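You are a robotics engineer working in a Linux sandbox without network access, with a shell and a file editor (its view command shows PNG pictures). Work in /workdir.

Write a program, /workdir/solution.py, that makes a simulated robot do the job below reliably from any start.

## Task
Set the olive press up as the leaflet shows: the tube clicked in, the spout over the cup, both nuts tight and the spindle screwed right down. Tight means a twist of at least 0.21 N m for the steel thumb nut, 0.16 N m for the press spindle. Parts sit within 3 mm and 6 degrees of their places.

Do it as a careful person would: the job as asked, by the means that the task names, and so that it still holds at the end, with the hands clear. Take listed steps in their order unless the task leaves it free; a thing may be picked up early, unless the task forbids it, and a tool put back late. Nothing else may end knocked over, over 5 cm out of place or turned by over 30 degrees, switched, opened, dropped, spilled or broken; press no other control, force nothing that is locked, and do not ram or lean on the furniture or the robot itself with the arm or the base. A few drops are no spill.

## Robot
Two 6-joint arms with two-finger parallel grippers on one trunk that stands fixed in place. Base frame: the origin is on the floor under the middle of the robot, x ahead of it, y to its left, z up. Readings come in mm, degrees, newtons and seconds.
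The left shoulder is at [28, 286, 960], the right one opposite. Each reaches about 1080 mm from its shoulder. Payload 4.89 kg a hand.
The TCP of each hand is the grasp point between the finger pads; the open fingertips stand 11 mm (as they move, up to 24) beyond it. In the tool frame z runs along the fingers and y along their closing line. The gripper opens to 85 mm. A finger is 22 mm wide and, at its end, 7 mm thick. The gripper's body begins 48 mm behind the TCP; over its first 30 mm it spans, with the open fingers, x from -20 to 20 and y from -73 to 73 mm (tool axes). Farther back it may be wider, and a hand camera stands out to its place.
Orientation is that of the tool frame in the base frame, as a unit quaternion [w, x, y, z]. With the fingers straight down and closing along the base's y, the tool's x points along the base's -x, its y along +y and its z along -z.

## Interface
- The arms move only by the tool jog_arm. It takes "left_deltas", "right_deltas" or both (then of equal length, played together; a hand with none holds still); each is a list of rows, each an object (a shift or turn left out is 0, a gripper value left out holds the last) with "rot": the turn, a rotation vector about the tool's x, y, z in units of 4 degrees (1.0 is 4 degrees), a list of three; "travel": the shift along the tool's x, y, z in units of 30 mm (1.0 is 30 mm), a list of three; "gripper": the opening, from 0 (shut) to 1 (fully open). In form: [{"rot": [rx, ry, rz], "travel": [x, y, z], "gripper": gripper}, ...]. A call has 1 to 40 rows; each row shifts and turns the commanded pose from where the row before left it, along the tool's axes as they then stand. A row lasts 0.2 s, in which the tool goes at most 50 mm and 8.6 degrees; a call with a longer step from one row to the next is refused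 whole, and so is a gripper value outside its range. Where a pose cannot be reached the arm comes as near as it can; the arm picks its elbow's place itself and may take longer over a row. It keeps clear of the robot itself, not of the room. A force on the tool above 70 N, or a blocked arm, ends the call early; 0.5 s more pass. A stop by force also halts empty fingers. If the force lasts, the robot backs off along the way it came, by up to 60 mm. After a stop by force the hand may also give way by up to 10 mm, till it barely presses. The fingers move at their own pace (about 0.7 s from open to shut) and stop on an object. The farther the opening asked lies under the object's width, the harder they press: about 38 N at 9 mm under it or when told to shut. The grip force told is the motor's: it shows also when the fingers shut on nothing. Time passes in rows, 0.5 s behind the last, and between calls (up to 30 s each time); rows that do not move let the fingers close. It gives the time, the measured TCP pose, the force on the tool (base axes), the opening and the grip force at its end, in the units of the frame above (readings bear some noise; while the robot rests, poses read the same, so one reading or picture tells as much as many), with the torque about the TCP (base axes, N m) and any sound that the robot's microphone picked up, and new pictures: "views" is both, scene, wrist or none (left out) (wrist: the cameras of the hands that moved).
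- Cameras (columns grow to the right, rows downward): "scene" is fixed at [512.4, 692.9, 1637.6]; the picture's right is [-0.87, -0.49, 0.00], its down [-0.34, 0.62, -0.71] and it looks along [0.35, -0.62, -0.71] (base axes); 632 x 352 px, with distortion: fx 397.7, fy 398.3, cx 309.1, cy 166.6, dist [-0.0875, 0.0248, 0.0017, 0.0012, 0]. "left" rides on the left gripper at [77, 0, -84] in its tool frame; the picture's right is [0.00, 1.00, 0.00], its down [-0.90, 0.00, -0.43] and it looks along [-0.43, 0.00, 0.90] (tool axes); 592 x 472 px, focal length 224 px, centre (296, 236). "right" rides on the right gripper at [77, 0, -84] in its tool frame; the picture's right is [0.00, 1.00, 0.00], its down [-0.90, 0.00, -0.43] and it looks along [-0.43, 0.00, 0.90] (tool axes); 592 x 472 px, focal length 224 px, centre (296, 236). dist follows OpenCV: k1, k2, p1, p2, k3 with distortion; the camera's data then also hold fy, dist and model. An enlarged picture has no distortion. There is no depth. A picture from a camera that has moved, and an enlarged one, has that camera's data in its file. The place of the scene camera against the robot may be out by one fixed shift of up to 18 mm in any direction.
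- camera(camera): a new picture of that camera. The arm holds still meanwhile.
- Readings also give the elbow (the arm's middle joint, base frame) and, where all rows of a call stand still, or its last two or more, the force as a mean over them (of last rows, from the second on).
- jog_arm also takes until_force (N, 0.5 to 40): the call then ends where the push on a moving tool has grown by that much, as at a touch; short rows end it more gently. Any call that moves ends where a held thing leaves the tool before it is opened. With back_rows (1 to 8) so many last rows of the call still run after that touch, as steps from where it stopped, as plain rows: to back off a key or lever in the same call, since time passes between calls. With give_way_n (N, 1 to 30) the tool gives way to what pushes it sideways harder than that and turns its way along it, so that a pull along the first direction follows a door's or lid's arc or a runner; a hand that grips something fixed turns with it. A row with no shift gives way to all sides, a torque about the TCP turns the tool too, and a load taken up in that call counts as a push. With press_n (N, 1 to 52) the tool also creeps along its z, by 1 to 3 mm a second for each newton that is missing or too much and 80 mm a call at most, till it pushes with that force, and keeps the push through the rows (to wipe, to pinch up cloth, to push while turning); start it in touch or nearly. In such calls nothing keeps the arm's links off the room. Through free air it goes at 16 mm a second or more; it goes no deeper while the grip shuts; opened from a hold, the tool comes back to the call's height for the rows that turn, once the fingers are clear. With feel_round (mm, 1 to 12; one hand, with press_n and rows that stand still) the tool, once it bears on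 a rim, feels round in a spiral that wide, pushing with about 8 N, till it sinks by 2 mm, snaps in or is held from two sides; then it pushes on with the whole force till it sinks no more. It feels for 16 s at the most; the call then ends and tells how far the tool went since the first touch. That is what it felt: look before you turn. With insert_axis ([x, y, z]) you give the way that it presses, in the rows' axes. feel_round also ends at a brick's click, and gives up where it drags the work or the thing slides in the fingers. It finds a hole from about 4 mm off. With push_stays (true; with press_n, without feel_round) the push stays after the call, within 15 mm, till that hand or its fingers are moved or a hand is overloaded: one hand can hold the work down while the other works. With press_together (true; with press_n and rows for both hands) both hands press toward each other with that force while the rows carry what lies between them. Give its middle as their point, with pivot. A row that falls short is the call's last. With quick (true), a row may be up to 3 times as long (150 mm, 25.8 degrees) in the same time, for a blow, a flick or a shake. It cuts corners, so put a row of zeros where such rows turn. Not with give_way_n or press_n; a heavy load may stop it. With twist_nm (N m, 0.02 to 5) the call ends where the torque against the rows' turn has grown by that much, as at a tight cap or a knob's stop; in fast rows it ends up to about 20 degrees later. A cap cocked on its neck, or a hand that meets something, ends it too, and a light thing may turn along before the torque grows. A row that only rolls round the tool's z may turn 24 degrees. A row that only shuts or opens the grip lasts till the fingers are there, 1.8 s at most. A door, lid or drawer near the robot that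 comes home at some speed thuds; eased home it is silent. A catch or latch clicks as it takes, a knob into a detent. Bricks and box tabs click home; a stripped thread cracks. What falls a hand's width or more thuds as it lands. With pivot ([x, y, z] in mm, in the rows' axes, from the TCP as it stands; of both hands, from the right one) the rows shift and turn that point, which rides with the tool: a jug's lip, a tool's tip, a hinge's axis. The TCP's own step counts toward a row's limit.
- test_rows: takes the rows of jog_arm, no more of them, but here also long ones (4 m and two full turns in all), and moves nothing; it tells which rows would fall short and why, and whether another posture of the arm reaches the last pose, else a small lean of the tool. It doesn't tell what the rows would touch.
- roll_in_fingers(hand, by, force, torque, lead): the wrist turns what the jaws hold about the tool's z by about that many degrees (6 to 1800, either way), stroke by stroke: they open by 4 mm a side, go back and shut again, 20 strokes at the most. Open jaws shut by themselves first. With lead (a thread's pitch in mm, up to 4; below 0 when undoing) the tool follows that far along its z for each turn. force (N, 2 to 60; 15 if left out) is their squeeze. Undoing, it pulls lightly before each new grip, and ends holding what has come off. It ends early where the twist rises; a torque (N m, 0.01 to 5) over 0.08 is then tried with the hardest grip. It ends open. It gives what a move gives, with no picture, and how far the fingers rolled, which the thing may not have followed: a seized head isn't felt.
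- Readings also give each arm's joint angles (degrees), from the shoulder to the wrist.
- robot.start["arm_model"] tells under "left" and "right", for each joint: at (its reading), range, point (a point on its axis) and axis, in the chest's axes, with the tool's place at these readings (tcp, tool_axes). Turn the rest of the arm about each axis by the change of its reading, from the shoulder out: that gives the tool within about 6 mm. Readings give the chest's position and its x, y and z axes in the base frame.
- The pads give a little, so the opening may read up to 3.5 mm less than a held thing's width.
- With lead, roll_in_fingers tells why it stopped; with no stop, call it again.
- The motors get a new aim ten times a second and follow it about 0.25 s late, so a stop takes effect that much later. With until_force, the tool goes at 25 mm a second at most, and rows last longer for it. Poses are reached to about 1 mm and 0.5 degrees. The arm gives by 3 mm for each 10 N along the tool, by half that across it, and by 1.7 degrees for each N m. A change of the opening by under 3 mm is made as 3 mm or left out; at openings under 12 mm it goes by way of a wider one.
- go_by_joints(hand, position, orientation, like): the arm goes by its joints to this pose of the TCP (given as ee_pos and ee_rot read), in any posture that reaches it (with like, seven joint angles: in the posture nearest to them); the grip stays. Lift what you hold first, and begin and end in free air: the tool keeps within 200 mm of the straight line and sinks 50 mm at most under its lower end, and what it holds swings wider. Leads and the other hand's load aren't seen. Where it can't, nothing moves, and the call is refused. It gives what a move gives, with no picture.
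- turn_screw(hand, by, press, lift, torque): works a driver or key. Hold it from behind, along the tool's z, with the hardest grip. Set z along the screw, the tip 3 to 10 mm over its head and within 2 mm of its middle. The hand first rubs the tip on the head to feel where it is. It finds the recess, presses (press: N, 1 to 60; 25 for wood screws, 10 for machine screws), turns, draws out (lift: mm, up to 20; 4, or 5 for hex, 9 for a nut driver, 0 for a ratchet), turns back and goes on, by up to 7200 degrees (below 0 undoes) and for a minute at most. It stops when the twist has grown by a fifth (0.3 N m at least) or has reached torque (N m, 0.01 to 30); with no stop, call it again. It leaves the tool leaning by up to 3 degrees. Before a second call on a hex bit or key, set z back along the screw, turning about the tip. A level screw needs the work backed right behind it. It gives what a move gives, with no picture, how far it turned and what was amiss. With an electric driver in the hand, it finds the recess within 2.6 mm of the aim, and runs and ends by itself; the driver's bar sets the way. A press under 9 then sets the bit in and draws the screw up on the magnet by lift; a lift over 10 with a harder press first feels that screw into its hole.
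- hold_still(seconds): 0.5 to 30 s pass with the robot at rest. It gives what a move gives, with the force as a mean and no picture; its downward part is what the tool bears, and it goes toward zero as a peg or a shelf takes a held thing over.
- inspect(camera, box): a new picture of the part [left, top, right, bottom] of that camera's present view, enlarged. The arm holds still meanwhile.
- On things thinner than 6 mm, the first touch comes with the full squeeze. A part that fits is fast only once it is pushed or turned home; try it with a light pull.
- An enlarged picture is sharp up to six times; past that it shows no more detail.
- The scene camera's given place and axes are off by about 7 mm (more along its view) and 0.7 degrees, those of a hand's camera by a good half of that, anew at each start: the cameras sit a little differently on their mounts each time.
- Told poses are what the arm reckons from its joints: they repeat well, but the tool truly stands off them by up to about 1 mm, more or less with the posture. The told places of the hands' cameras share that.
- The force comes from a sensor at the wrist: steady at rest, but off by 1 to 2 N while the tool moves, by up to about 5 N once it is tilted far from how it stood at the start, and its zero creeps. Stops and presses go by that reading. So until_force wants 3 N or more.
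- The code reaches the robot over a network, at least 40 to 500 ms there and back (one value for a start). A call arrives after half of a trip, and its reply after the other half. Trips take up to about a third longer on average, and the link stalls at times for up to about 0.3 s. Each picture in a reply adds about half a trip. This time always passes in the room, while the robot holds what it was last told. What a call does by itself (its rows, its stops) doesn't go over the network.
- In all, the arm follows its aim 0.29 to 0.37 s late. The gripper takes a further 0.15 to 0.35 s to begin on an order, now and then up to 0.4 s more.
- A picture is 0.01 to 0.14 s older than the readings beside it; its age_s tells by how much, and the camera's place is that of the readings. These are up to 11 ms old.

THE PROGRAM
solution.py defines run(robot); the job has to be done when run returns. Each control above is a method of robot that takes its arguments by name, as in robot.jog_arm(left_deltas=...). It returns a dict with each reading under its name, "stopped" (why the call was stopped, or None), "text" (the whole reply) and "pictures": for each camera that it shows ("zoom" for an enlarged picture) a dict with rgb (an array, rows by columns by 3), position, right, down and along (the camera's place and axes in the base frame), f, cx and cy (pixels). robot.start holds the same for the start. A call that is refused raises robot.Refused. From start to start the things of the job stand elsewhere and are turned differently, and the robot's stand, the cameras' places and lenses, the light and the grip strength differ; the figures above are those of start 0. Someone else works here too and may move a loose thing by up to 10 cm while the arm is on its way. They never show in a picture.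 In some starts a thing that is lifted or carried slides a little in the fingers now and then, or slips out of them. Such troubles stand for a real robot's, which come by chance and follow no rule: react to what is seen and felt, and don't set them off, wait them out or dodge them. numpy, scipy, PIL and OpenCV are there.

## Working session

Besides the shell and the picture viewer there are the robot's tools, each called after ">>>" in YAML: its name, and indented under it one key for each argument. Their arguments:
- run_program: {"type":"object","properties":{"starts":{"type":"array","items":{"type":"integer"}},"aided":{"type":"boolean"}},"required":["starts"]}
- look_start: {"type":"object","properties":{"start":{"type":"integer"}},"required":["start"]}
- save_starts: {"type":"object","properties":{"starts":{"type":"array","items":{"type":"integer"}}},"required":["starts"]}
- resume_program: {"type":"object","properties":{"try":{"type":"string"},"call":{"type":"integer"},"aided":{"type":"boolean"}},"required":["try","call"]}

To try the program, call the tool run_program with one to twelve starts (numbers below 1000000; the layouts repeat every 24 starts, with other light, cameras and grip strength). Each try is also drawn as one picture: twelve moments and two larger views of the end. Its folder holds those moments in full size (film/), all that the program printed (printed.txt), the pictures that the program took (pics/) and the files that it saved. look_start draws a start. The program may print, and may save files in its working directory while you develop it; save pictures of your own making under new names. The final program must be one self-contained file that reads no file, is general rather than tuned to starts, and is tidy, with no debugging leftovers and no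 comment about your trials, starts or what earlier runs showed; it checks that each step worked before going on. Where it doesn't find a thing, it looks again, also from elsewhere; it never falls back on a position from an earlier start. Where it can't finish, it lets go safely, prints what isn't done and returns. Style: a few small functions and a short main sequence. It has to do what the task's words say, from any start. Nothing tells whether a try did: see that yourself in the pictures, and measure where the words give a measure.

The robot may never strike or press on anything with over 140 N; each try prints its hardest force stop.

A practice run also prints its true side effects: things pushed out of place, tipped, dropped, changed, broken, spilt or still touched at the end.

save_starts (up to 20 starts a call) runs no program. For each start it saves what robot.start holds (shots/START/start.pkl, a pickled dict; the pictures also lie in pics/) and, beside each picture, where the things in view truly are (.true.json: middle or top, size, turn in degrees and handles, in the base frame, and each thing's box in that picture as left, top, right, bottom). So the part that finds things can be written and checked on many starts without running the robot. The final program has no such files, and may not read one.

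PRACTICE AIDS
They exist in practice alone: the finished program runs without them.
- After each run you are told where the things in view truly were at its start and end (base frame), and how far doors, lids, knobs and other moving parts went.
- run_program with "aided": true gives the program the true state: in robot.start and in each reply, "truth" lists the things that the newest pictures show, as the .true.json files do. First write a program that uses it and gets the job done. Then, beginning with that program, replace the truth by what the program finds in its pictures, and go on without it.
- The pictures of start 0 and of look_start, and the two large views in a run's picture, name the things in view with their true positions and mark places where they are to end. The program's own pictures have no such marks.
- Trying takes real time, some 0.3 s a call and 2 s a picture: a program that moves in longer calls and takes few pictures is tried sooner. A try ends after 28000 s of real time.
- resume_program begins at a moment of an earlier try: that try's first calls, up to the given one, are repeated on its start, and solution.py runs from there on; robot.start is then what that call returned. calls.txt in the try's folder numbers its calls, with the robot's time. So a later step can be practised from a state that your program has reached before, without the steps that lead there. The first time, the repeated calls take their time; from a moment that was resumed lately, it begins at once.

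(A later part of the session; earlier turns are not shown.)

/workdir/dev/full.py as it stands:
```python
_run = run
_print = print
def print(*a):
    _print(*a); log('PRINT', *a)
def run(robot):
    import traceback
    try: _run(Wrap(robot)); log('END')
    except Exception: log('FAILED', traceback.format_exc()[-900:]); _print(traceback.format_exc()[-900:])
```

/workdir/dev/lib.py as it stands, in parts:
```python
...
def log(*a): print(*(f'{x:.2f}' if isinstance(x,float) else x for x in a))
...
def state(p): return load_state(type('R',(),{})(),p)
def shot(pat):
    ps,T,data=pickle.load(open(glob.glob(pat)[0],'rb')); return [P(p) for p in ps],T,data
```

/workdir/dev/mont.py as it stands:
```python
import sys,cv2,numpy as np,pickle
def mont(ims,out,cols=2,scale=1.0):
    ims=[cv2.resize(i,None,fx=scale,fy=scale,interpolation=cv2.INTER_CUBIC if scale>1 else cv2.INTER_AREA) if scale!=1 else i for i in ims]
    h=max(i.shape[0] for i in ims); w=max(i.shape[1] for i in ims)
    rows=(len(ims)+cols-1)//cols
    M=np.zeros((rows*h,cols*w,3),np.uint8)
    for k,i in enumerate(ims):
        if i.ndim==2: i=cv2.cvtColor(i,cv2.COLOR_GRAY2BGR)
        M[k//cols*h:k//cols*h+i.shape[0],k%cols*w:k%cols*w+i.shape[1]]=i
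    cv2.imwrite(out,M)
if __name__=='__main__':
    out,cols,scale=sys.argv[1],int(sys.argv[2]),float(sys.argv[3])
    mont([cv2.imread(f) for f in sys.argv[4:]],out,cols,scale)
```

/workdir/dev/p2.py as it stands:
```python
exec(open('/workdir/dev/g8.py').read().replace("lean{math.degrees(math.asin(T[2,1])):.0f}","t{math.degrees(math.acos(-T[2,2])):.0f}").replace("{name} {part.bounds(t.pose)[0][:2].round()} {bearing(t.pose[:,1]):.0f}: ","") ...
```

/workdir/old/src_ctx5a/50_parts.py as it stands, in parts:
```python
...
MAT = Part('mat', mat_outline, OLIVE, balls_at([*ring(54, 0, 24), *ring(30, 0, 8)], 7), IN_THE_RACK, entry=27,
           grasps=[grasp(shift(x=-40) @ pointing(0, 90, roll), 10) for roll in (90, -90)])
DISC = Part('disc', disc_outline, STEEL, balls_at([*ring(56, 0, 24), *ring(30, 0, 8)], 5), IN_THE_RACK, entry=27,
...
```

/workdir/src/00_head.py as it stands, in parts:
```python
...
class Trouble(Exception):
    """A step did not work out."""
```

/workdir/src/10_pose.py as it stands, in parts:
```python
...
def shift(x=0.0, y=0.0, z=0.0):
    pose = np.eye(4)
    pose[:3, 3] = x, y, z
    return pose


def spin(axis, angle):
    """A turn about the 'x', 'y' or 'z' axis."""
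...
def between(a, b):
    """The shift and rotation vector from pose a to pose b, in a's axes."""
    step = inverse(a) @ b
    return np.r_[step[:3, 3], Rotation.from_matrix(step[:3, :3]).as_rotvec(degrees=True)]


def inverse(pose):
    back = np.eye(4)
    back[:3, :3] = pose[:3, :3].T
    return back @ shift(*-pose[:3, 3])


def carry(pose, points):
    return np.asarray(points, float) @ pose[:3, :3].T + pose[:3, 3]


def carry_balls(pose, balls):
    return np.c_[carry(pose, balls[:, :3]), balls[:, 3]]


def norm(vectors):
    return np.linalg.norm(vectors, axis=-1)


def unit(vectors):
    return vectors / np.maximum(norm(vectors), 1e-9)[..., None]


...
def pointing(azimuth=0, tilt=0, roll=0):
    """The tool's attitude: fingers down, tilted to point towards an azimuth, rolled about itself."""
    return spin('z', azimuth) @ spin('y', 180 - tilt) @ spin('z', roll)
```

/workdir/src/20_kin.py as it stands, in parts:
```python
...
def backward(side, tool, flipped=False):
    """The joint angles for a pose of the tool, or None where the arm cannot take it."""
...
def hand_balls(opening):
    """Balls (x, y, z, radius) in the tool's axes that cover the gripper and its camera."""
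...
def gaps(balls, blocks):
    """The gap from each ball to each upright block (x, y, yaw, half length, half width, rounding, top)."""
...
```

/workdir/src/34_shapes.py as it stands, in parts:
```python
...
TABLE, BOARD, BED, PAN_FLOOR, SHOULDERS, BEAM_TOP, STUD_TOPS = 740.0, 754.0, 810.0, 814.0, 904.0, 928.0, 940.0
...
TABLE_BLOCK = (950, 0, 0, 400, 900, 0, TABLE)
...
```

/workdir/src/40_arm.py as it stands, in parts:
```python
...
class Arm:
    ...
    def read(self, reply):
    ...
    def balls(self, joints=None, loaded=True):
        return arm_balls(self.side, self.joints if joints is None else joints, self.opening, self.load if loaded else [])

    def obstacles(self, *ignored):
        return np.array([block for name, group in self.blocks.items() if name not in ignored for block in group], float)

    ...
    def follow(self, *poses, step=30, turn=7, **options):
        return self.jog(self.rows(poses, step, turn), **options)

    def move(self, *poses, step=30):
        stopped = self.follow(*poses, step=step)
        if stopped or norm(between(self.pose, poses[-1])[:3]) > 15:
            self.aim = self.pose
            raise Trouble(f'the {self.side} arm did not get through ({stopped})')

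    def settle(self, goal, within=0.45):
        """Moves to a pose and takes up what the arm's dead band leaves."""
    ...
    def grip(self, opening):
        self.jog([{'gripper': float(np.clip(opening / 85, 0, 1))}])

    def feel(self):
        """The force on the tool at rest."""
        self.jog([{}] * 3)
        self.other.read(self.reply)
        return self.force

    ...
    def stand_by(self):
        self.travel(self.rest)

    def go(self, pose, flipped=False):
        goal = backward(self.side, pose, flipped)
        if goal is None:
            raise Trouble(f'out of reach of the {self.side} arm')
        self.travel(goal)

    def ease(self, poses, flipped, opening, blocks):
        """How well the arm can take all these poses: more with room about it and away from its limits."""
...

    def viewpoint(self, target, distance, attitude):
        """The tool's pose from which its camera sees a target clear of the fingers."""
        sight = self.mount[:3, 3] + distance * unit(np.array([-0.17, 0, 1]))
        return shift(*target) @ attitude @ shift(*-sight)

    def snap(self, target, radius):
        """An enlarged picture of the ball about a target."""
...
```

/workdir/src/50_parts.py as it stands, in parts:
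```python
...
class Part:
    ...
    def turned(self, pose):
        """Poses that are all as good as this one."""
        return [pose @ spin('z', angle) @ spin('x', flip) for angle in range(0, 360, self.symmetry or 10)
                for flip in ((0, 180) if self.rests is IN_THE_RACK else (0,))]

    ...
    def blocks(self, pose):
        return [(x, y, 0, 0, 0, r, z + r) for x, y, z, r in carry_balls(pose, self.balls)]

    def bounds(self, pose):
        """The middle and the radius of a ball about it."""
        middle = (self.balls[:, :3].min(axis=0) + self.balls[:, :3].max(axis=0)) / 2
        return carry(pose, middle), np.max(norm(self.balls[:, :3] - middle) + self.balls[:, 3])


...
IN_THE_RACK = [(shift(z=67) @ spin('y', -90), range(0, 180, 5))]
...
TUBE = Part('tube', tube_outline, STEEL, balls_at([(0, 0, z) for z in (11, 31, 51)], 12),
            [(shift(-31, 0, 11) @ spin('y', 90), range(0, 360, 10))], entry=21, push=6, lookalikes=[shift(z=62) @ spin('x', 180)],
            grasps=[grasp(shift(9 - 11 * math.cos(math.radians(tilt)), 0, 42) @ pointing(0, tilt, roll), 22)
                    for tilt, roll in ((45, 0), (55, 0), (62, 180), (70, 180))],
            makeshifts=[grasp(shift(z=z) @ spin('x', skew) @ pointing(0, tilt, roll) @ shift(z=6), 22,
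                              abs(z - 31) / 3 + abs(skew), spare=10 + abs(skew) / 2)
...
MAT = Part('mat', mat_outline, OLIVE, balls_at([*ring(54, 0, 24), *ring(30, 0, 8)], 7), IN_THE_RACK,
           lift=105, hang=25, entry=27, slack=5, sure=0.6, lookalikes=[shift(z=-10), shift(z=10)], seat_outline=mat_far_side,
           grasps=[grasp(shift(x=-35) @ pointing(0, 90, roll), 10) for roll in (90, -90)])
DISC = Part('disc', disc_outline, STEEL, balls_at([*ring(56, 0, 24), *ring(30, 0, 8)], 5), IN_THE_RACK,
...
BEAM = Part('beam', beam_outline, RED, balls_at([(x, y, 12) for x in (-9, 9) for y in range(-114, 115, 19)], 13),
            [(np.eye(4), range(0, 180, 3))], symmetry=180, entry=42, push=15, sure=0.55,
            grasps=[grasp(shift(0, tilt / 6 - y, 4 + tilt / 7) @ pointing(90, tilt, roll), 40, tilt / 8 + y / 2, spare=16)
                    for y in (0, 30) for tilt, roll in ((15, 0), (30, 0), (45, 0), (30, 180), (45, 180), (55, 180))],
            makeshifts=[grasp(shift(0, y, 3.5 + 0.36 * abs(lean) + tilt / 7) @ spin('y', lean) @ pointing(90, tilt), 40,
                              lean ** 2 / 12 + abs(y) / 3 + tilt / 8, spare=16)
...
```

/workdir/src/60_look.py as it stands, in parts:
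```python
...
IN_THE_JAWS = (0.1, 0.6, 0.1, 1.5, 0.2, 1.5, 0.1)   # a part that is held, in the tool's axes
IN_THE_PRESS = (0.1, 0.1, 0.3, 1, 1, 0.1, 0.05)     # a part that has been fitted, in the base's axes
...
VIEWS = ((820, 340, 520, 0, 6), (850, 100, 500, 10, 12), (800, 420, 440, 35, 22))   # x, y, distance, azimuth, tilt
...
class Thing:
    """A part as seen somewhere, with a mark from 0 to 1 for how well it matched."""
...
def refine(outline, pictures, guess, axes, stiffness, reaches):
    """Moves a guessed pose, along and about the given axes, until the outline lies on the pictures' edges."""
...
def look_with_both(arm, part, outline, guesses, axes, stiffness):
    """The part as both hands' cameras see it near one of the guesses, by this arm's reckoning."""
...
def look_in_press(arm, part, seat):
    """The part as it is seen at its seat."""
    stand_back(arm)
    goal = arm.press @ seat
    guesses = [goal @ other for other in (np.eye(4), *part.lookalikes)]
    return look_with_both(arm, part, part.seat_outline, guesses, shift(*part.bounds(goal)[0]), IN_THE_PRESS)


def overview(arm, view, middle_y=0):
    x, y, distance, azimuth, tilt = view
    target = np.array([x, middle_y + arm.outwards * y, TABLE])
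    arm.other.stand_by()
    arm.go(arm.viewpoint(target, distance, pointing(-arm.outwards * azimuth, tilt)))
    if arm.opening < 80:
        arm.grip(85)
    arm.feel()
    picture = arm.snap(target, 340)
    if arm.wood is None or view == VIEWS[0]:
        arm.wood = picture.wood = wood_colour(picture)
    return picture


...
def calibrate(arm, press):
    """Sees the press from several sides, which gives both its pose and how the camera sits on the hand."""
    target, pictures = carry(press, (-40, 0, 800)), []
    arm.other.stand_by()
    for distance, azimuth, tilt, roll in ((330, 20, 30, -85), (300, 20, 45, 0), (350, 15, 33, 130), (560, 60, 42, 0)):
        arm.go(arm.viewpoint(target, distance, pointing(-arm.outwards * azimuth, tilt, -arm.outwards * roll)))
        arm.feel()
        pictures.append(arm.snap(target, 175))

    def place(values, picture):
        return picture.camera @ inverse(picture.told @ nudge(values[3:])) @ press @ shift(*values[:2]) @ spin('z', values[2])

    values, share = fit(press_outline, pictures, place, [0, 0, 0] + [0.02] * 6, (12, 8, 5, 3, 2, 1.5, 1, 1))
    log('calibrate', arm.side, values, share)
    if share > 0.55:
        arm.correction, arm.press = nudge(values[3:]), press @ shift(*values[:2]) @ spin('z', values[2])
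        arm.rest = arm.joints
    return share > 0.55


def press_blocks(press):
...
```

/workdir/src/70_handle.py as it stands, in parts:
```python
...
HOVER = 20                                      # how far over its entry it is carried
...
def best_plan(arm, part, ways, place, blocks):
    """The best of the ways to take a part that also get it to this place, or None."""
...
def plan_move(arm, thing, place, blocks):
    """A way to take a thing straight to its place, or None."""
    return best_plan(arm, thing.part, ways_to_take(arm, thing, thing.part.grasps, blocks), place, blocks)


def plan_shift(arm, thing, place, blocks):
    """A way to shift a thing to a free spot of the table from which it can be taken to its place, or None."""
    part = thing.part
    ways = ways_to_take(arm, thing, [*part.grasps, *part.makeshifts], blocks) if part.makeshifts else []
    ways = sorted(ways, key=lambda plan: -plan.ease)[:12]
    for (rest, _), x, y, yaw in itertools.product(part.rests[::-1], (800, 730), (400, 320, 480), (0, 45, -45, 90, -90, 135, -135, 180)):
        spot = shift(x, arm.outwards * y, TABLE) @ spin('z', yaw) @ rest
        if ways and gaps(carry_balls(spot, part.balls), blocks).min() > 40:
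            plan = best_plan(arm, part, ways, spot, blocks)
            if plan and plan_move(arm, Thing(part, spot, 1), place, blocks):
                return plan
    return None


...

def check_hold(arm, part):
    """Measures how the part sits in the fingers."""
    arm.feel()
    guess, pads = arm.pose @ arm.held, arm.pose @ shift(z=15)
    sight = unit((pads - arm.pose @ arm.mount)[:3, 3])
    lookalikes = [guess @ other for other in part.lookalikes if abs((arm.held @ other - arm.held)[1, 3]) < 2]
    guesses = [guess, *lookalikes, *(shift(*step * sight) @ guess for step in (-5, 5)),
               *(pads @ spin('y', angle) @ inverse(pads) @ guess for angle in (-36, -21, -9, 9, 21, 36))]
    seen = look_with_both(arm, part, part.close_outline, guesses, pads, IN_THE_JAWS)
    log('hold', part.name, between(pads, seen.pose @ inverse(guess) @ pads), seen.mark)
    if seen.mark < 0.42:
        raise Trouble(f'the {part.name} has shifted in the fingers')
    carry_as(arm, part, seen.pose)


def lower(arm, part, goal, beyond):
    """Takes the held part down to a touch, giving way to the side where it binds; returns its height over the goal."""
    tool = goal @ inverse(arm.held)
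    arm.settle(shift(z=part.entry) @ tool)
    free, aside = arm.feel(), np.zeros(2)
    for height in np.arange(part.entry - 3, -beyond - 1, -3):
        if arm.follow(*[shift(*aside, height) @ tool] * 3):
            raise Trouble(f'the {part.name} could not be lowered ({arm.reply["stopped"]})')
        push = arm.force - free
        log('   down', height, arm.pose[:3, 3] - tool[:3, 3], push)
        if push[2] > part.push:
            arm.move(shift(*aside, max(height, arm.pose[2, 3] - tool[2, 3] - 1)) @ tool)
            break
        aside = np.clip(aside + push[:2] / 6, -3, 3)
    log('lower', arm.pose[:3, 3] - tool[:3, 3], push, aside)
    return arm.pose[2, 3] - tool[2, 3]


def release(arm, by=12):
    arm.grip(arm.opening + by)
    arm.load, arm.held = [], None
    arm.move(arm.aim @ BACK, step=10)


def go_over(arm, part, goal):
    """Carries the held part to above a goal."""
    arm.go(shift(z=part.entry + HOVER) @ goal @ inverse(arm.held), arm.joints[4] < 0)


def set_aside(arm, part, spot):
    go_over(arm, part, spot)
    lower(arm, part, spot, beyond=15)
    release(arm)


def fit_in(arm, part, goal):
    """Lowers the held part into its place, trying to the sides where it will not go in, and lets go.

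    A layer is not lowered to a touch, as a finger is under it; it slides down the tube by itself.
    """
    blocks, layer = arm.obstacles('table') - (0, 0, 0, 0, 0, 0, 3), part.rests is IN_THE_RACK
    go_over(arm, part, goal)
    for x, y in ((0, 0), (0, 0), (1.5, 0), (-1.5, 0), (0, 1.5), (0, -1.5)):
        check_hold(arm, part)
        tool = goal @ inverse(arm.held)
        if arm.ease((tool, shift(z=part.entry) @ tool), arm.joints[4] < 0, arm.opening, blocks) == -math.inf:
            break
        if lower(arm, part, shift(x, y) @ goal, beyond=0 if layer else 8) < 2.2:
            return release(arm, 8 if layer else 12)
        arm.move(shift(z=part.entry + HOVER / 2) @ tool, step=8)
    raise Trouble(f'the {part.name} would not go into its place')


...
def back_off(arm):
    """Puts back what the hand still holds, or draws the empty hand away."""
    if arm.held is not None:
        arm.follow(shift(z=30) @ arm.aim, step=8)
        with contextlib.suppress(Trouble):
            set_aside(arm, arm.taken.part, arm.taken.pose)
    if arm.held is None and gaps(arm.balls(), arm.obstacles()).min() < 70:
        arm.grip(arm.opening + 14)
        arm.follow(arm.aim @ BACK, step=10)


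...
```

```bash
cd /workdir; cat > dev/b5.py <<'E'
exec(open('/workdir/dev/lib.py').read())
L,R,_=state('runs/036_start73/state_stray613.pkl')
L.opening=85.; R.joints=R.rest
names=[(k if isinstance(k,str) else k[0].name if isinstance(k,tuple) else k.part.name)+str(n) for k,g in L.blocks.items() for n,b in enumerate(g)]
for mid in ((1030,36,748),(1090,42,748)):
  for az,tilt in ((10, 12), (-25, 35), (55, 38), (20, 45), (0, 30), (35, 25)):
    T=L.viewpoint(np.array(mid),330,pointing(-az,tilt)); q=backward('left',T)
    if q is None: print(az,tilt,None); continue
    G=gaps(L.balls(q),L.obstacles()); i,j=np.unravel_index(G.argmin(),G.shape)
    print(az,tilt,T[:3,3],G.min().round(1),i,names[j])
E
python3 dev/b5.py; grep -E "^ *63[0-9] " runs/036_start73/calls.txt | tr '\n' ';'; grep -h -B1 -A3 "TROUBLE" runs/036_start{74,77,80,83}/log.txt | grep -E "TROUBLE|sits|at \[" | grep -v "would not" | cut -c1-200
```

```text
10 12 None
-25 35 [920.53 -14.61 957.24] 28.3 5 press8
55 38 [954.97 143.86 950.65] 67.2 22 press8
20 45 [884.38  89.43 933.12] -0.9 21 press8
0 30 [928.09  36.4  966.96] 55.2 5 press8
35 25 [962.7   83.61 975.01] 58.2 24 press8
10 12 None
-25 35 None
55 38 [1014.97  149.86  950.65] 23.1 14 press10
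20 45 [944.38  95.43 933.12] 16.7 34 press8
0 30 [988.09  42.4  966.96] 51.9 38 press8
35 25 None
630 1271.1 s inspect;631 1274.5 s jog_arm;632 1275.8 s jog_arm;633 1275.9 s inspect;634 1290.9 s jog_arm;635 1292.4 s jog_arm;636 1293.7 s jog_arm;637 1293.8 s inspect;638 1295.3 s jog_arm;639 1296.7 s jog_arm;[165 308s] TROUBLE the tube does not sit right [(871, 51, 846, 179, 0)]
[171 315s] round right nut [ 779. -252.] 0.81; mat [ 920. -238.] 0.74; spindle [ 720. -379.] 0.70; mat [ 928. -289.] 0.66; nut [ 646. -259.] 0.62; block [ 658. -139.] 0.53; mat [ 916. -134.] 0.49; mat
[54 127s] TROUBLE the fingers missed the cup [(886, 512, 763, -90, 0)]
[131 303s] TROUBLE the left arm did not get through (stopped in row 4 (left hand): the held thing left the tool; the commanded pose is now the measured one) []
[141 323s] round right mat [ 914. -440.] 0.71; mat [ 910. -283.] 0.64; spindle [ 713. -481.] 0.56; nut [ 689. -384.] 0.54; nut [ 805. -388.] 0.49; mat [ 912. -387.] 0.48; mat [ 910. -336.] 0.47; block
[887 2011s] TROUBLE the left arm did not get through (stopped in row 4 (left hand): the held thing left the tool; the commanded pose is now the measured one) []
[426 869s] TROUBLE the right arm did not get through (stopped in row 8 (right hand): the held thing left the tool; the commanded pose is now the measured one) []
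```

```bash
cd /workdir; grep -h "sits tube" runs/036_start74/log.txt | cut -c1-200; for p in cup pan tube mat disc block beam nut spindle; do cat runs/03[246]*/log.txt | grep "sits $p" | python3 -c "
import sys,re,numpy as np
np.set_printoptions(precision=1,suppress=True)
a=np.array([[float(x) for x in re.findall(r'-?\d+\.\d*',l.split('sits')[1])[:7]] for l in sys.stdin]); a=a[np.linalg.norm(a[:,:3],axis=1)<7]
print('$p',len(a),a[:,:3].mean(0),'dist',np.percentile(np.linalg.norm(a[:,:3],axis=1),[50,90,100]),'tilt',np.percentile(np.linalg.norm(a[:,3:5],axis=1),[50,90,100]),'mark',a[:,6].min())"; done; awk -F'[][ ]' '$2>=420 && $2<=470' runs/036_start83/log.txt | grep -vE "PRINT|round|down" | cut -c1-180
```

```text
[185 354s] sits tube [-0.78 -0.4  -0.01 -0.41  1.08 -0.73] 0.89 [(871, 51, 846, 179, 0)]
[204 385s] sits tube [-0.47 -0.15  0.08  0.1   0.49  0.  ] 0.89 [(871, 51, 845, 179, 0)]
cup 30 [0.1 0.1 0.1] dist [0.8 1.3 1.4] tilt [0.2 0.3 0.4] mark 0.87
pan 30 [-0.2 -0.2  0.1] dist [0.7 1.5 2.1] tilt [0.1 0.2 0.2] mark 0.87
tube 60 [-0.  -0.3  0.3] dist [0.9 1.4 2. ] tilt [0.4 0.6 1.2] mark 0.75
mat 81 [-1.9 -1.1 -0.2] dist [2.5 3.5 6.9] tilt [0.1 0.4 1.5] mark 0.19
disc 16 [-2.2 -1.3 -0.1] dist [2.5 3.2 3.4] tilt [0.1 0.2 0.2] mark 0.85
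block 15 [ 0.3 -0.1 -0.5] dist [0.9 1.5 1.8] tilt [0.5 0.7 0.8] mark 0.84
beam 13 [-0.5  0.1  0.1] dist [1.1 1.3 1.6] tilt [0.5 0.6 0.8] mark 0.63
nut 52 [-0.2 -0.1  0.1] dist [0.3 0.6 2. ] tilt [0.1 0.1 0.3] mark 0.72
spindle 26 [-0.3  0.  -0.1] dist [0.8 1.1 1.2] tilt [0.2 0.2 0.3] mark 0.53
[424 865s] grip block 45.50 [-0.7  0.2  0.2]
[426 869s]    TEXT stopped in row 8 (right hand): the held thing left the tool; the commanded pose is now the measured one
[426 869s]    at [ 718.3 -147.9  880.7] [0.2, 0.2, -0.4] 34.50
[426 869s] TROUBLE the right arm did not get through (stopped in row 8 (right hand): the held thing left the tool; the commanded pose is now the measured one) []
[426 869s] STATE stray426
[448 922s] stray block 15 [ 713.15 -169.52  750.5 ] -> [ 711.88 -170.86  758.83] [ 0.01 -0.15  0.99] 0.88 [(712, -173, 766, 177, 9)]
[448 922s] plan block right plan_move 100.26 [  5.  38. 103. 156.  77. -16.] [ 19.  57.  46. 118.  90.  -1.]
[454 940s] grip block 46.70 [ 0.   0.6 -0.3]
[459 950s] hold block [-0.01  1.08  0.64  0.47 -0.69 -0.13] 0.84
```

```bash
cd /workdir; cat > dev/t7.py <<'E'
exec(open('/workdir/dev/lib.py').read())
R=[]
for f in sorted(glob.glob('runs/03[246]*/f*seat_tube.pkl')):
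    ps,T,(g,axes,press,tr)=shot(f)
    out=[]
    for G in g:
        fits=[refine(TUBE.seat_outline,ps,G,axes,IN_THE_PRESS,r) for r in ((6,4,3,2,1,1),(8,5,3,2,1,1))]
        pose,sh=max(fits,key=lambda x:x[1]); out.append(sh)
    R.append(out)
    if out[0]-out[1]<0.04: print(f,out,T[0][:3,3],T[0][:3,2])
R=np.array(R); print(np.percentile(R[:,0]-R[:,1],[0,10,50,90]))
E
python3 dev/t7.py; grep -E "mat.*0\.[12][0-9] \[" runs/036*/log.txt | grep sits | cut -c1-200
```

```text
runs/036_start74/f0165_seat_tube.pkl [0.7731481481481481, 0.7777777777777778] [868.89  50.83 873.51] [-0.  0. -1.]
[-0.    0.08  0.14  0.19]
```

View /workdir/runs/036_start74/f0165_seat_tube.jpg

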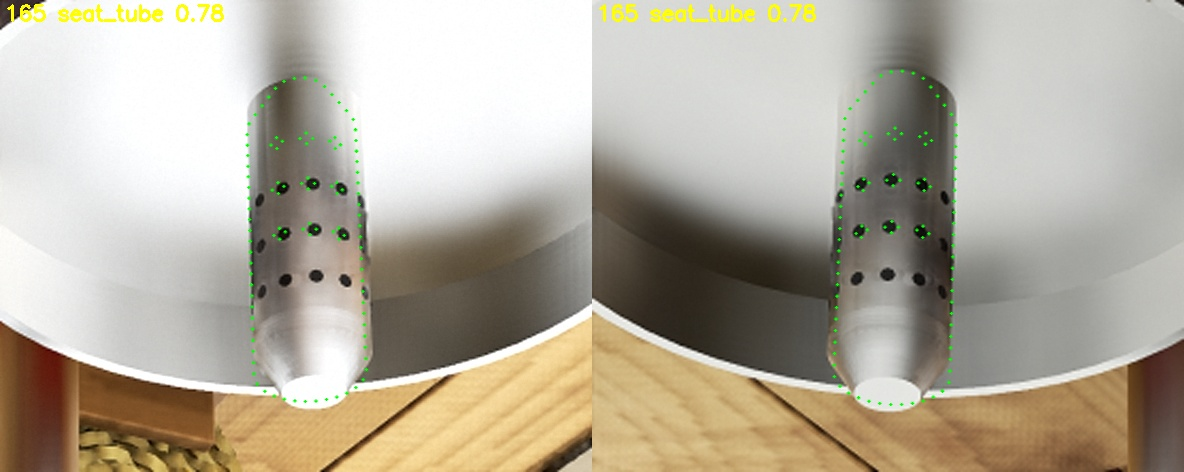

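```bash
cd /workdir; cat > dev/sub.py <<'E'
def sub(p,*pairs):
    p='/workdir/'+p; s=open(p).read()
    for a,b in pairs:
        assert s.count(a)==1,(p,a,s.count(a)); s=s.replace(a,b)
    open(p,'w').write(s)
E
python3 - <<'E'
import sys; sys.path.insert(0,'dev')
from sub import sub
s=open('src/50_parts.py').read().replace('shift(x=-35)','shift(x=-40)'); open('src/50_parts.py','w').write(s)
sub('src/50_parts.py',
("40, tilt / 8 + y / 2, spare=16)\n                    for y in (0, 30) for tilt, roll in ((15, 0), (30, 0), (45, 0), (30, 180), (45, 180), (55, 180))],",
 "40, cost + y / 2, spare=16)\n                    for y in (0, 30) for tilt, roll, cost in ((15, 0, 2), (30, 0, 4), (45, 0, 6), (55, 0, 7), (30, 180, 6), (45, 180, 16))],"))
sub('src/40_arm.py',
('''    def viewpoint(self, target, distance, attitude):
        """The tool's pose from which its camera sees a target clear of the fingers."""
        sight = self.mount[:3, 3] + distance * unit(np.array([-0.17, 0, 1]))
        return shift(*target) @ attitude @ shift(*-sight)
''','''    def view(self, target, radius, distance, azimuth, tilt, roll=0):
        """Goes to where the camera sees the ball about a target clear of the open fingers, and takes its picture."""
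        sight = self.mount[:3, 3] + distance * unit(np.array([-0.17, 0, 1]))
        pose = shift(*target) @ pointing(-self.outwards * azimuth, tilt, -self.outwards * roll) @ shift(*-sight)
        if gaps(carry_balls(pose, hand_balls(85)), self.obstacles()).min() < 15:
            raise Trouble(f'no room for the {self.side} camera')
        self.other.stand_by()
        self.go(pose)
        if self.opening < 80:
            self.grip(85)
        self.feel()
        return self.snap(target, radius)
'''))
sub('src/60_look.py',
('''    x, y, distance, azimuth, tilt = view
    target = np.array([x, middle_y + arm.outwards * y, TABLE])
    arm.other.stand_by()
    arm.go(arm.viewpoint(target, distance, pointing(-arm.outwards * azimuth, tilt)))
    if arm.opening < 80:
        arm.grip(85)
    arm.feel()
    picture = arm.snap(target, 340)
''','''    x, y, *stance = view
    picture = arm.view(np.array([x, middle_y + arm.outwards * y, TABLE]), 340, *stance)
'''),
('''    arm.other.stand_by()
    for azimuth, tilt in ((10, 12), (-25, 35), (55, 38), (20, 45), (0, 30), (35, 25)):
        with contextlib.suppress(Trouble):
            arm.go(arm.viewpoint(middle, 330, pointing(-arm.outwards * azimuth, tilt)))
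            arm.feel()
            pictures.append(arm.snap(middle, radius + 40))
        if len(pictures) == 3:
            break

''','''    for distance, (azimuth, tilt) in itertools.product((330, 430), ((10, 12), (-25, 35), (55, 38), (20, 45), (0, 30), (35, 25))):
        with contextlib.suppress(Trouble):
            pictures.append(arm.view(middle, radius + 40, distance, azimuth, tilt))
        if len(pictures) == 3:
            break
'''),
('''    target, pictures = carry(press, (-40, 0, 800)), []
    arm.other.stand_by()
    for distance, azimuth, tilt, roll in ((330, 20, 30, -85), (300, 20, 45, 0), (350, 15, 33, 130), (560, 60, 42, 0)):
        arm.go(arm.viewpoint(target, distance, pointing(-arm.outwards * azimuth, tilt, -arm.outwards * roll)))
        arm.feel()
        pictures.append(arm.snap(target, 175))
''','''    pictures = [arm.view(carry(press, (-40, 0, 800)), 175, *stance)
                for stance in ((330, 20, 30, -85), (300, 20, 45, 0), (350, 15, 33, 130), (560, 60, 42, 0))]
'''),
("guesses = [goal @ other for other in (np.eye(4), *part.lookalikes)]","guesses = [goal @ other for other in (np.eye(4), *part.lookalikes) if other[2, 2] > 0]"))
sub('src/70_handle.py',
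('''def plan_shift(arm, thing, place, blocks):''','''def free_spots(arm, part, blocks):
    """Poses in which a part can rest on this arm's half of the table."""
    for (rest, _), x, y, yaw in itertools.product(part.rests[::-1], (800, 730), (400, 320, 480), (0, 45, -45, 90, -90, 135, -135, 180)):
        spot = shift(x, arm.outwards * y, TABLE) @ spin('z', yaw) @ rest
        if part.rests is not IN_THE_RACK and gaps(carry_balls(spot, part.balls), blocks).min() > 40:
            yield spot


def plan_shift(arm, thing, place, blocks):'''),
('''    for (rest, _), x, y, yaw in itertools.product(part.rests[::-1], (800, 730), (400, 320, 480), (0, 45, -45, 90, -90, 135, -135, 180)):
        spot = shift(x, arm.outwards * y, TABLE) @ spin('z', yaw) @ rest
        if ways and gaps(carry_balls(spot, part.balls), blocks).min() > 40:
            plan = best_plan(arm, part, ways, spot, blocks)
            if plan and plan_move(arm, Thing(part, spot, 1), place, blocks):
                return plan
''','''    for spot in free_spots(arm, part, blocks):
        plan = best_plan(arm, part, ways, spot, blocks)
        if plan and plan_move(arm, Thing(part, spot, 1), place, blocks):
            return plan
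'''),
('''    guesses = [guess, *lookalikes, *(shift(*step * sight) @ guess for step in (-5, 5)),
               *(pads @ spin('y', angle) @ inverse(pads) @ guess for angle in (-36, -21, -9, 9, 21, 36))]
    seen = look_with_both(arm, part, part.close_outline, guesses, pads, IN_THE_JAWS)
    log('hold', part.name, between(pads, seen.pose @ inverse(guess) @ pads), seen.mark)
    if seen.mark < 0.42:
''','''    nearby = [*lookalikes, *(shift(*step * sight) @ guess for step in (-5, 5)), *swung(guess, pads, (-9, 9), [(0, 0)])]
    slides = np.unique(np.round(carry(inverse(pads) @ guess, part.balls[:, :3])[:, ::2] / 20), axis=0) * 20
    for guesses in (nearby, swung(guess, pads, range(-75, 76, 15), [(0, 0), *slides[::len(slides) // 14 + 1]])):
        seen = look_with_both(arm, part, part.close_outline, [guess, *guesses], pads, IN_THE_JAWS)
        log('hold', part.name, between(pads, seen.pose @ inverse(guess) @ pads), seen.mark)
        if seen.mark > 0.55:
            break
    if seen.mark < 0.42:
'''),
('''def check_hold(arm, part):''','''def swung(pose, pads, angles, slides):
    """The poses to which a held part can swing and slide between the pads."""
    return [pads @ spin('y', angle) @ shift(-x, 0, -z) @ inverse(pads) @ pose for angle in angles for x, z in slides]


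def check_hold(arm, part):'''),
('''def lower(arm, part, goal, beyond):
    """Takes the held part down to a touch, giving way to the side where it binds; returns its height over the goal."""
    tool = goal @ inverse(arm.held)
    arm.settle(shift(z=part.entry) @ tool)
    free, aside = arm.feel(), np.zeros(2)
    for height in np.arange(part.entry - 3, -beyond - 1, -3):
''','''def lower(arm, part, goal, start, end):
    """Takes the held part down to a touch, giving way to the side where it binds; returns its height over the goal."""
    tool = goal @ inverse(arm.held)
    arm.settle(shift(z=start) @ tool)
    free, aside = arm.feel(), np.zeros(2)
    for height in np.arange(start - 3, end - 1, -3):
'''),
('''def set_aside(arm, part, spot):
    go_over(arm, part, spot)
    lower(arm, part, spot, beyond=15)
    release(arm)
''','''def set_aside(arm, part, spot):
    """Sets the held part down on the table or, feeling for its slot, in the rack."""
    go_over(arm, part, spot)
    for y in (0, 2, -2, 4, -4):
        if lower(arm, part, shift(y=y) @ spot, part.entry + 15, -15) < 10 or part.rests is not IN_THE_RACK:
            break
    release(arm)


def usable(arm, part, goals):
    """Those of the goals to which the arm can lower the part as it is held."""
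    blocks = arm.obstacles('table') - (0, 0, 0, 0, 0, 0, 3)
    for goal in goals:
        tool = goal @ inverse(arm.held)
        if arm.ease((tool, shift(z=part.entry) @ tool), arm.joints[4] < 0, arm.opening, blocks) > -math.inf:
            yield goal
'''),
('''    blocks, layer = arm.obstacles('table') - (0, 0, 0, 0, 0, 0, 3), part.rests is IN_THE_RACK
    go_over(arm, part, goal)
    for x, y in ((0, 0), (0, 0), (1.5, 0), (-1.5, 0), (0, 1.5), (0, -1.5)):
        check_hold(arm, part)
        tool = goal @ inverse(arm.held)
        if arm.ease((tool, shift(z=part.entry) @ tool), arm.joints[4] < 0, arm.opening, blocks) == -math.inf:
            break
        if lower(arm, part, shift(x, y) @ goal, beyond=0 if layer else 8) < 2.2:
            return release(arm, 8 if layer else 12)
        arm.move(shift(z=part.entry + HOVER / 2) @ tool, step=8)
''','''    layer = part.rests is IN_THE_RACK
    go_over(arm, part, goal)
    for x, y in ((0, 0), (0, 0), (0, 1.7), (0, -1.7), (1.7, 0), (-1.7, 0)):
        check_hold(arm, part)
        turns = [goal] if part.symmetry >= 180 else [goal @ spin('z', angle) for angle in sorted(range(-40, 41, 8), key=abs)]
        goal = next(usable(arm, part, turns), None)
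        if goal is None:
            break
        if norm(between(arm.pose @ arm.held, goal)[3:]) > 6:
            go_over(arm, part, goal)
        if lower(arm, part, shift(x, y) @ goal, part.entry, 0 if layer else -8) < 2.2:
            return release(arm, 8 if layer else 12)
        arm.move(shift(z=part.entry + HOVER / 2) @ goal @ inverse(arm.held), step=8)
'''),
('''    """Puts back what the hand still holds, or draws the empty hand away."""
    if arm.held is not None:
        arm.follow(shift(z=30) @ arm.aim, step=8)
        with contextlib.suppress(Trouble):
            set_aside(arm, arm.taken.part, arm.taken.pose)
    if arm.held is None and gaps''','''    """Puts down what the hand still holds, if possible where it came from, or draws the empty hand away."""
    if arm.held is not None:
        arm.follow(shift(z=30) @ arm.aim, step=8)
        part, origin = arm.taken.part, arm.taken.pose
        for spot in itertools.chain([origin], part.turned(origin), free_spots(arm, part, arm.obstacles('table'))):
            with contextlib.suppress(Trouble):
                if arm.held is not None and any(map(len, usable(arm, part, [spot]))):
                    return set_aside(arm, part, spot)
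    if arm.held is None and gaps'''))
E
cat > dev/h7.py <<'E'
exec(open('/workdir/dev/lib.py').read())
import time
for f,part in (('runs/036_start73/f0477_hold_beam.pkl',BEAM),('runs/034_start57/f0420_hold_mat.pkl',MAT),('runs/034_start57/f0437_hold_mat.pkl',MAT)):
    ps,T,(guesses,pads,press,tr)=shot(f); guess=guesses[0]; t0=time.time()
    slides = np.unique(np.round(carry(inverse(pads) @ guess, part.balls[:, :3])[:, ::2] / 20), axis=0) * 20
    G=swung(guess, pads, range(-75, 76, 15), [(0, 0), *slides[::len(slides) // 14 + 1]]); radius=part.bounds(guess)[1]
    fits=sorted([refine(part.close_outline,ps,g,pads,IN_THE_JAWS,r) for g in G for r in ((6, 4, 3, 2, 1, 1), (radius / 8 + 4, 5, 3, 2, 1, 1))],key=lambda x:-x[1])
    print(len(G),time.time()-t0,[(t['centre'],t['yaw'],t['tilt']) for t in tr if part.name in t['name'] and t['centre'][2]>880])
    for pose,sh in fits[:5]: print('  ',part.bounds(pose)[0],pose[:3,2],round(sh,2))
E
python3 dev/h7.py
```

```text
143 47.691317081451416 [([854.0, -6.0, 918.0], 104.0, 50)]
   [861.53  -3.48 920.26] [0.   0.74 0.68] 0.53
   [862.32  -3.07 920.54] [0.   0.73 0.68] 0.52
   [862.44  -3.01 920.57] [0.   0.73 0.68] 0.52
   [862.21  -3.15 920.52] [0.   0.73 0.68] 0.5
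   [861.08  -3.74 920.13] [0.   0.74 0.67] 0.49
132 41.362000703811646 [([858.0, -92.0, 923.0], -80.0, 1)]
   [857.59 -89.56 923.8 ] [-0.01  0.01  1.  ] 0.82
   [857.54 -89.63 923.85] [-0.01  0.01  1.  ] 0.82
   [857.23 -89.74 923.84] [-0.01  0.01  1.  ] 0.81
   [857.01 -89.32 923.87] [-0.01  0.01  1.  ] 0.81
   [857.49 -89.85 923.64] [-0.01  0.01  1.  ] 0.8
154 39.16511511802673 [([856.0, -93.0, 908.0], -79.0, 1)]
   [855.62 -89.81 910.03] [0. 0. 1.] 0.84
   [855.33 -89.87 910.12] [-0.  0.  1.] 0.84
   [855.62 -89.8  910.05] [0. 0. 1.] 0.83
   [855.08 -89.72 910.12] [-0.  0.  1.] 0.81
   [856.34 -90.28 909.73] [-0.  0.  1.] 0.8
```

```bash
cd /workdir; python3 - <<'E'
import sys; sys.path.insert(0,'dev')
from sub import sub
sub('src/70_handle.py',
('''        for spot in itertools.chain([origin], part.turned(origin), free_spots(arm, part, arm.obstacles('table'))):
            with contextlib.suppress(Trouble):
                if arm.held is not None and any(map(len, usable(arm, part, [spot]))):
                    return set_aside(arm, part, spot)
''','''        spots = [origin, *free_spots(arm, part, arm.obstacles('table')), *part.turned(origin)]
        for spot in [*itertools.islice(usable(arm, part, spots), 4), origin]:
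            with contextlib.suppress(Trouble):
                if arm.held is not None:
                    return set_aside(arm, part, spot)
'''))
E
cat > dev/v1.py <<'E'
exec(open('/workdir/dev/lib.py').read())
L,R,_=state('runs/036_start73/state_1cup.pkl')
for A in (L,R):
  for x,y in ((870,-100),(870,50),(920,-50)):
    press=shift(x,y); B=np.array(press_blocks(press)+[(*TABLE_BLOCK[:6],870)],float); out=[]
    for distance,azimuth,tilt,roll in ((330, 20, 30, -85), (300, 20, 45, 0), (350, 15, 33, 130), (560, 60, 42, 0)):
        sight = A.mount[:3, 3] + distance * unit(np.array([-0.17, 0, 1]))
        pose = shift(*carry(press,(-40,0,800))) @ pointing(-A.outwards * azimuth, tilt, -A.outwards * roll) @ shift(*-sight)
        out.append(gaps(carry_balls(pose, hand_balls(85)), B).min().round())
    for X,Y,distance,azimuth,tilt in VIEWS:
        sight = A.mount[:3, 3] + distance * unit(np.array([-0.17, 0, 1]))
        pose = shift(X,y+A.outwards*Y,740) @ pointing(-A.outwards * azimuth, tilt) @ shift(*-sight)
        out.append(gaps(carry_balls(pose, hand_balls(85)), np.vstack([B,(*TABLE_BLOCK[:6],945)])).min().round())
    print(A.side,x,y,*out)
E
python3 dev/v1.py; python3 dev/g8.py 0 beam | cut -c1-120 | tr '\n' ';'; python3 dev/p2.py 0 mat disc | grep -E "NONE|t[6789]0"
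```

```text
left 870 -100 107.0 84.0 111.0 252.0 208.0 181.0 107.0
left 870 50 107.0 84.0 111.0 252.0 208.0 181.0 107.0
left 920 -50 107.0 84.0 111.0 252.0 208.0 181.0 107.0
right 870 -100 106.0 84.0 111.0 252.0 208.0 181.0 107.0
right 870 50 106.0 84.0 111.0 252.0 208.0 181.0 107.0
right 920 -50 106.0 84.0 111.0 252.0 208.0 181.0 107.0
0 beam [1030.  297.] -114: l shift e78 c19 lean-15 el19;1 beam [977. 360.] 25: l move e89 c4 lean0 el59;2 beam [990. 434.] -90: l shift e96 c5 lean-8 el32;3 beam [977. 328.] 61: l move e84 c4 lean0 el38;4 beam [1051.  363.] 85: l shift e63 c37 lean-21 el27;5 beam [923. 354.] -95: l move e86 c4 lean0 el42;6 beam [987. 388.] -147: l move e92 c4 lean0 el54;7 beam [1020.  251.] 52: l move e56 c19 lean0 el20;8 beam [1021.  125.] 115: l move e66 c21 lean0 el36;9 beam [1018.  303.] -44: l move e87 c4 lean0 el42;10 beam [972. 232.] -81: l move e72 c6 lean0 el37;11 beam [969. 320.] -78: l move e85 c4 lean0 el38;12 beam [947. 262.] 110: l move e89 c4 lean0 el52;13 beam [942. 264.] 124: l move e87 c4 lean0 el61;14 beam [1006.  382.] -150: l move e93 c4 lean0 el49;15 beam [918. 258.] -47: l move e90 c4 lean0 el70;16 beam [1003.  337.] -46: l move e90 c4 lean0 el47;17 beam [1031.  356.] -95: l shift e80 c19 lean-15 el25;18 beam [946. 282.] -72: l move e88 c4 lean0 el51;19 beam [918. 221.] 86: l move e72 c6 lean0 el42;20 beam [1015.  272.] -87: l shift e85 c8 lean8 el17;21 beam [900. 244.] 96: l move e85 c4 lean0 el57;22 beam [1029.  252.] 177: l move e85 c4 lean0 el43;23 beam [1008.  261.] 81: l shift e64 c19 lean-15 el32;0 r move e87 c0 t40 el57 | r move e93 c0 t40 el50 | r move e85 c0 t40 el41 | r move e81 c0 t70 el71 | r move e95 c0 t40 el62
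11 r move e87 c0 t40 el47 | r move e90 c0 t40 el37 | r move e83 c0 t50 el46 | r move e77 c0 t70 el61 | r move e95 c0 t40 el53
19 r move e86 c0 t40 el43 | r move e91 c0 t40 el38 | r move e84 c0 t50 el51 | r move e69 c0 t80 el77 | r move e92 c0 t50 el63
```

```bash
cd /workdir && ls && cat mk.sh && cat final.py && wc -l src/*.py && ./mk.sh dev/harness.py dev/full.py && python3 -m py_compile solution.py && echo ok
```

```text
__pycache__
dev
final.py
log.txt
mk.sh
old
pics
runs
shots
solution.py
src
start0
tab.py
tab.txt
#!/bin/bash
cd /workdir; cat src/*.py "$@" > solution.py; python3 -m py_compile solution.py
"""Builds the final solution.py: src without the logging lines."""
import glob, re, py_compile
lines = ''.join(open(f).read() for f in sorted(glob.glob('/workdir/src/*.py'))).split('\n')
kept = [l for l in lines if not re.match(r'\s*(if .*: )?(log|save_state)\(', l)]
open('/workdir/solution.py', 'w').write('\n'.join(kept))
py_compile.compile('/workdir/solution.py', doraise=True)
print(len(kept), 'lines;', [l for l in kept if re.search(r'(?<![.\w])(log|truth|save_state)\(', l)])
   21 src/00_head.py
   61 src/10_pose.py
   78 src/20_kin.py
   37 src/30_pic.py
  117 src/32_fit.py
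  115 src/34_shapes.py
   74 src/36_find.py
  230 src/40_arm.py
  124 src/50_parts.py
  272 src/60_look.py
  245 src/70_handle.py
  182 src/80_steps.py
   14 src/90_main.py
 1570 total
ok
```

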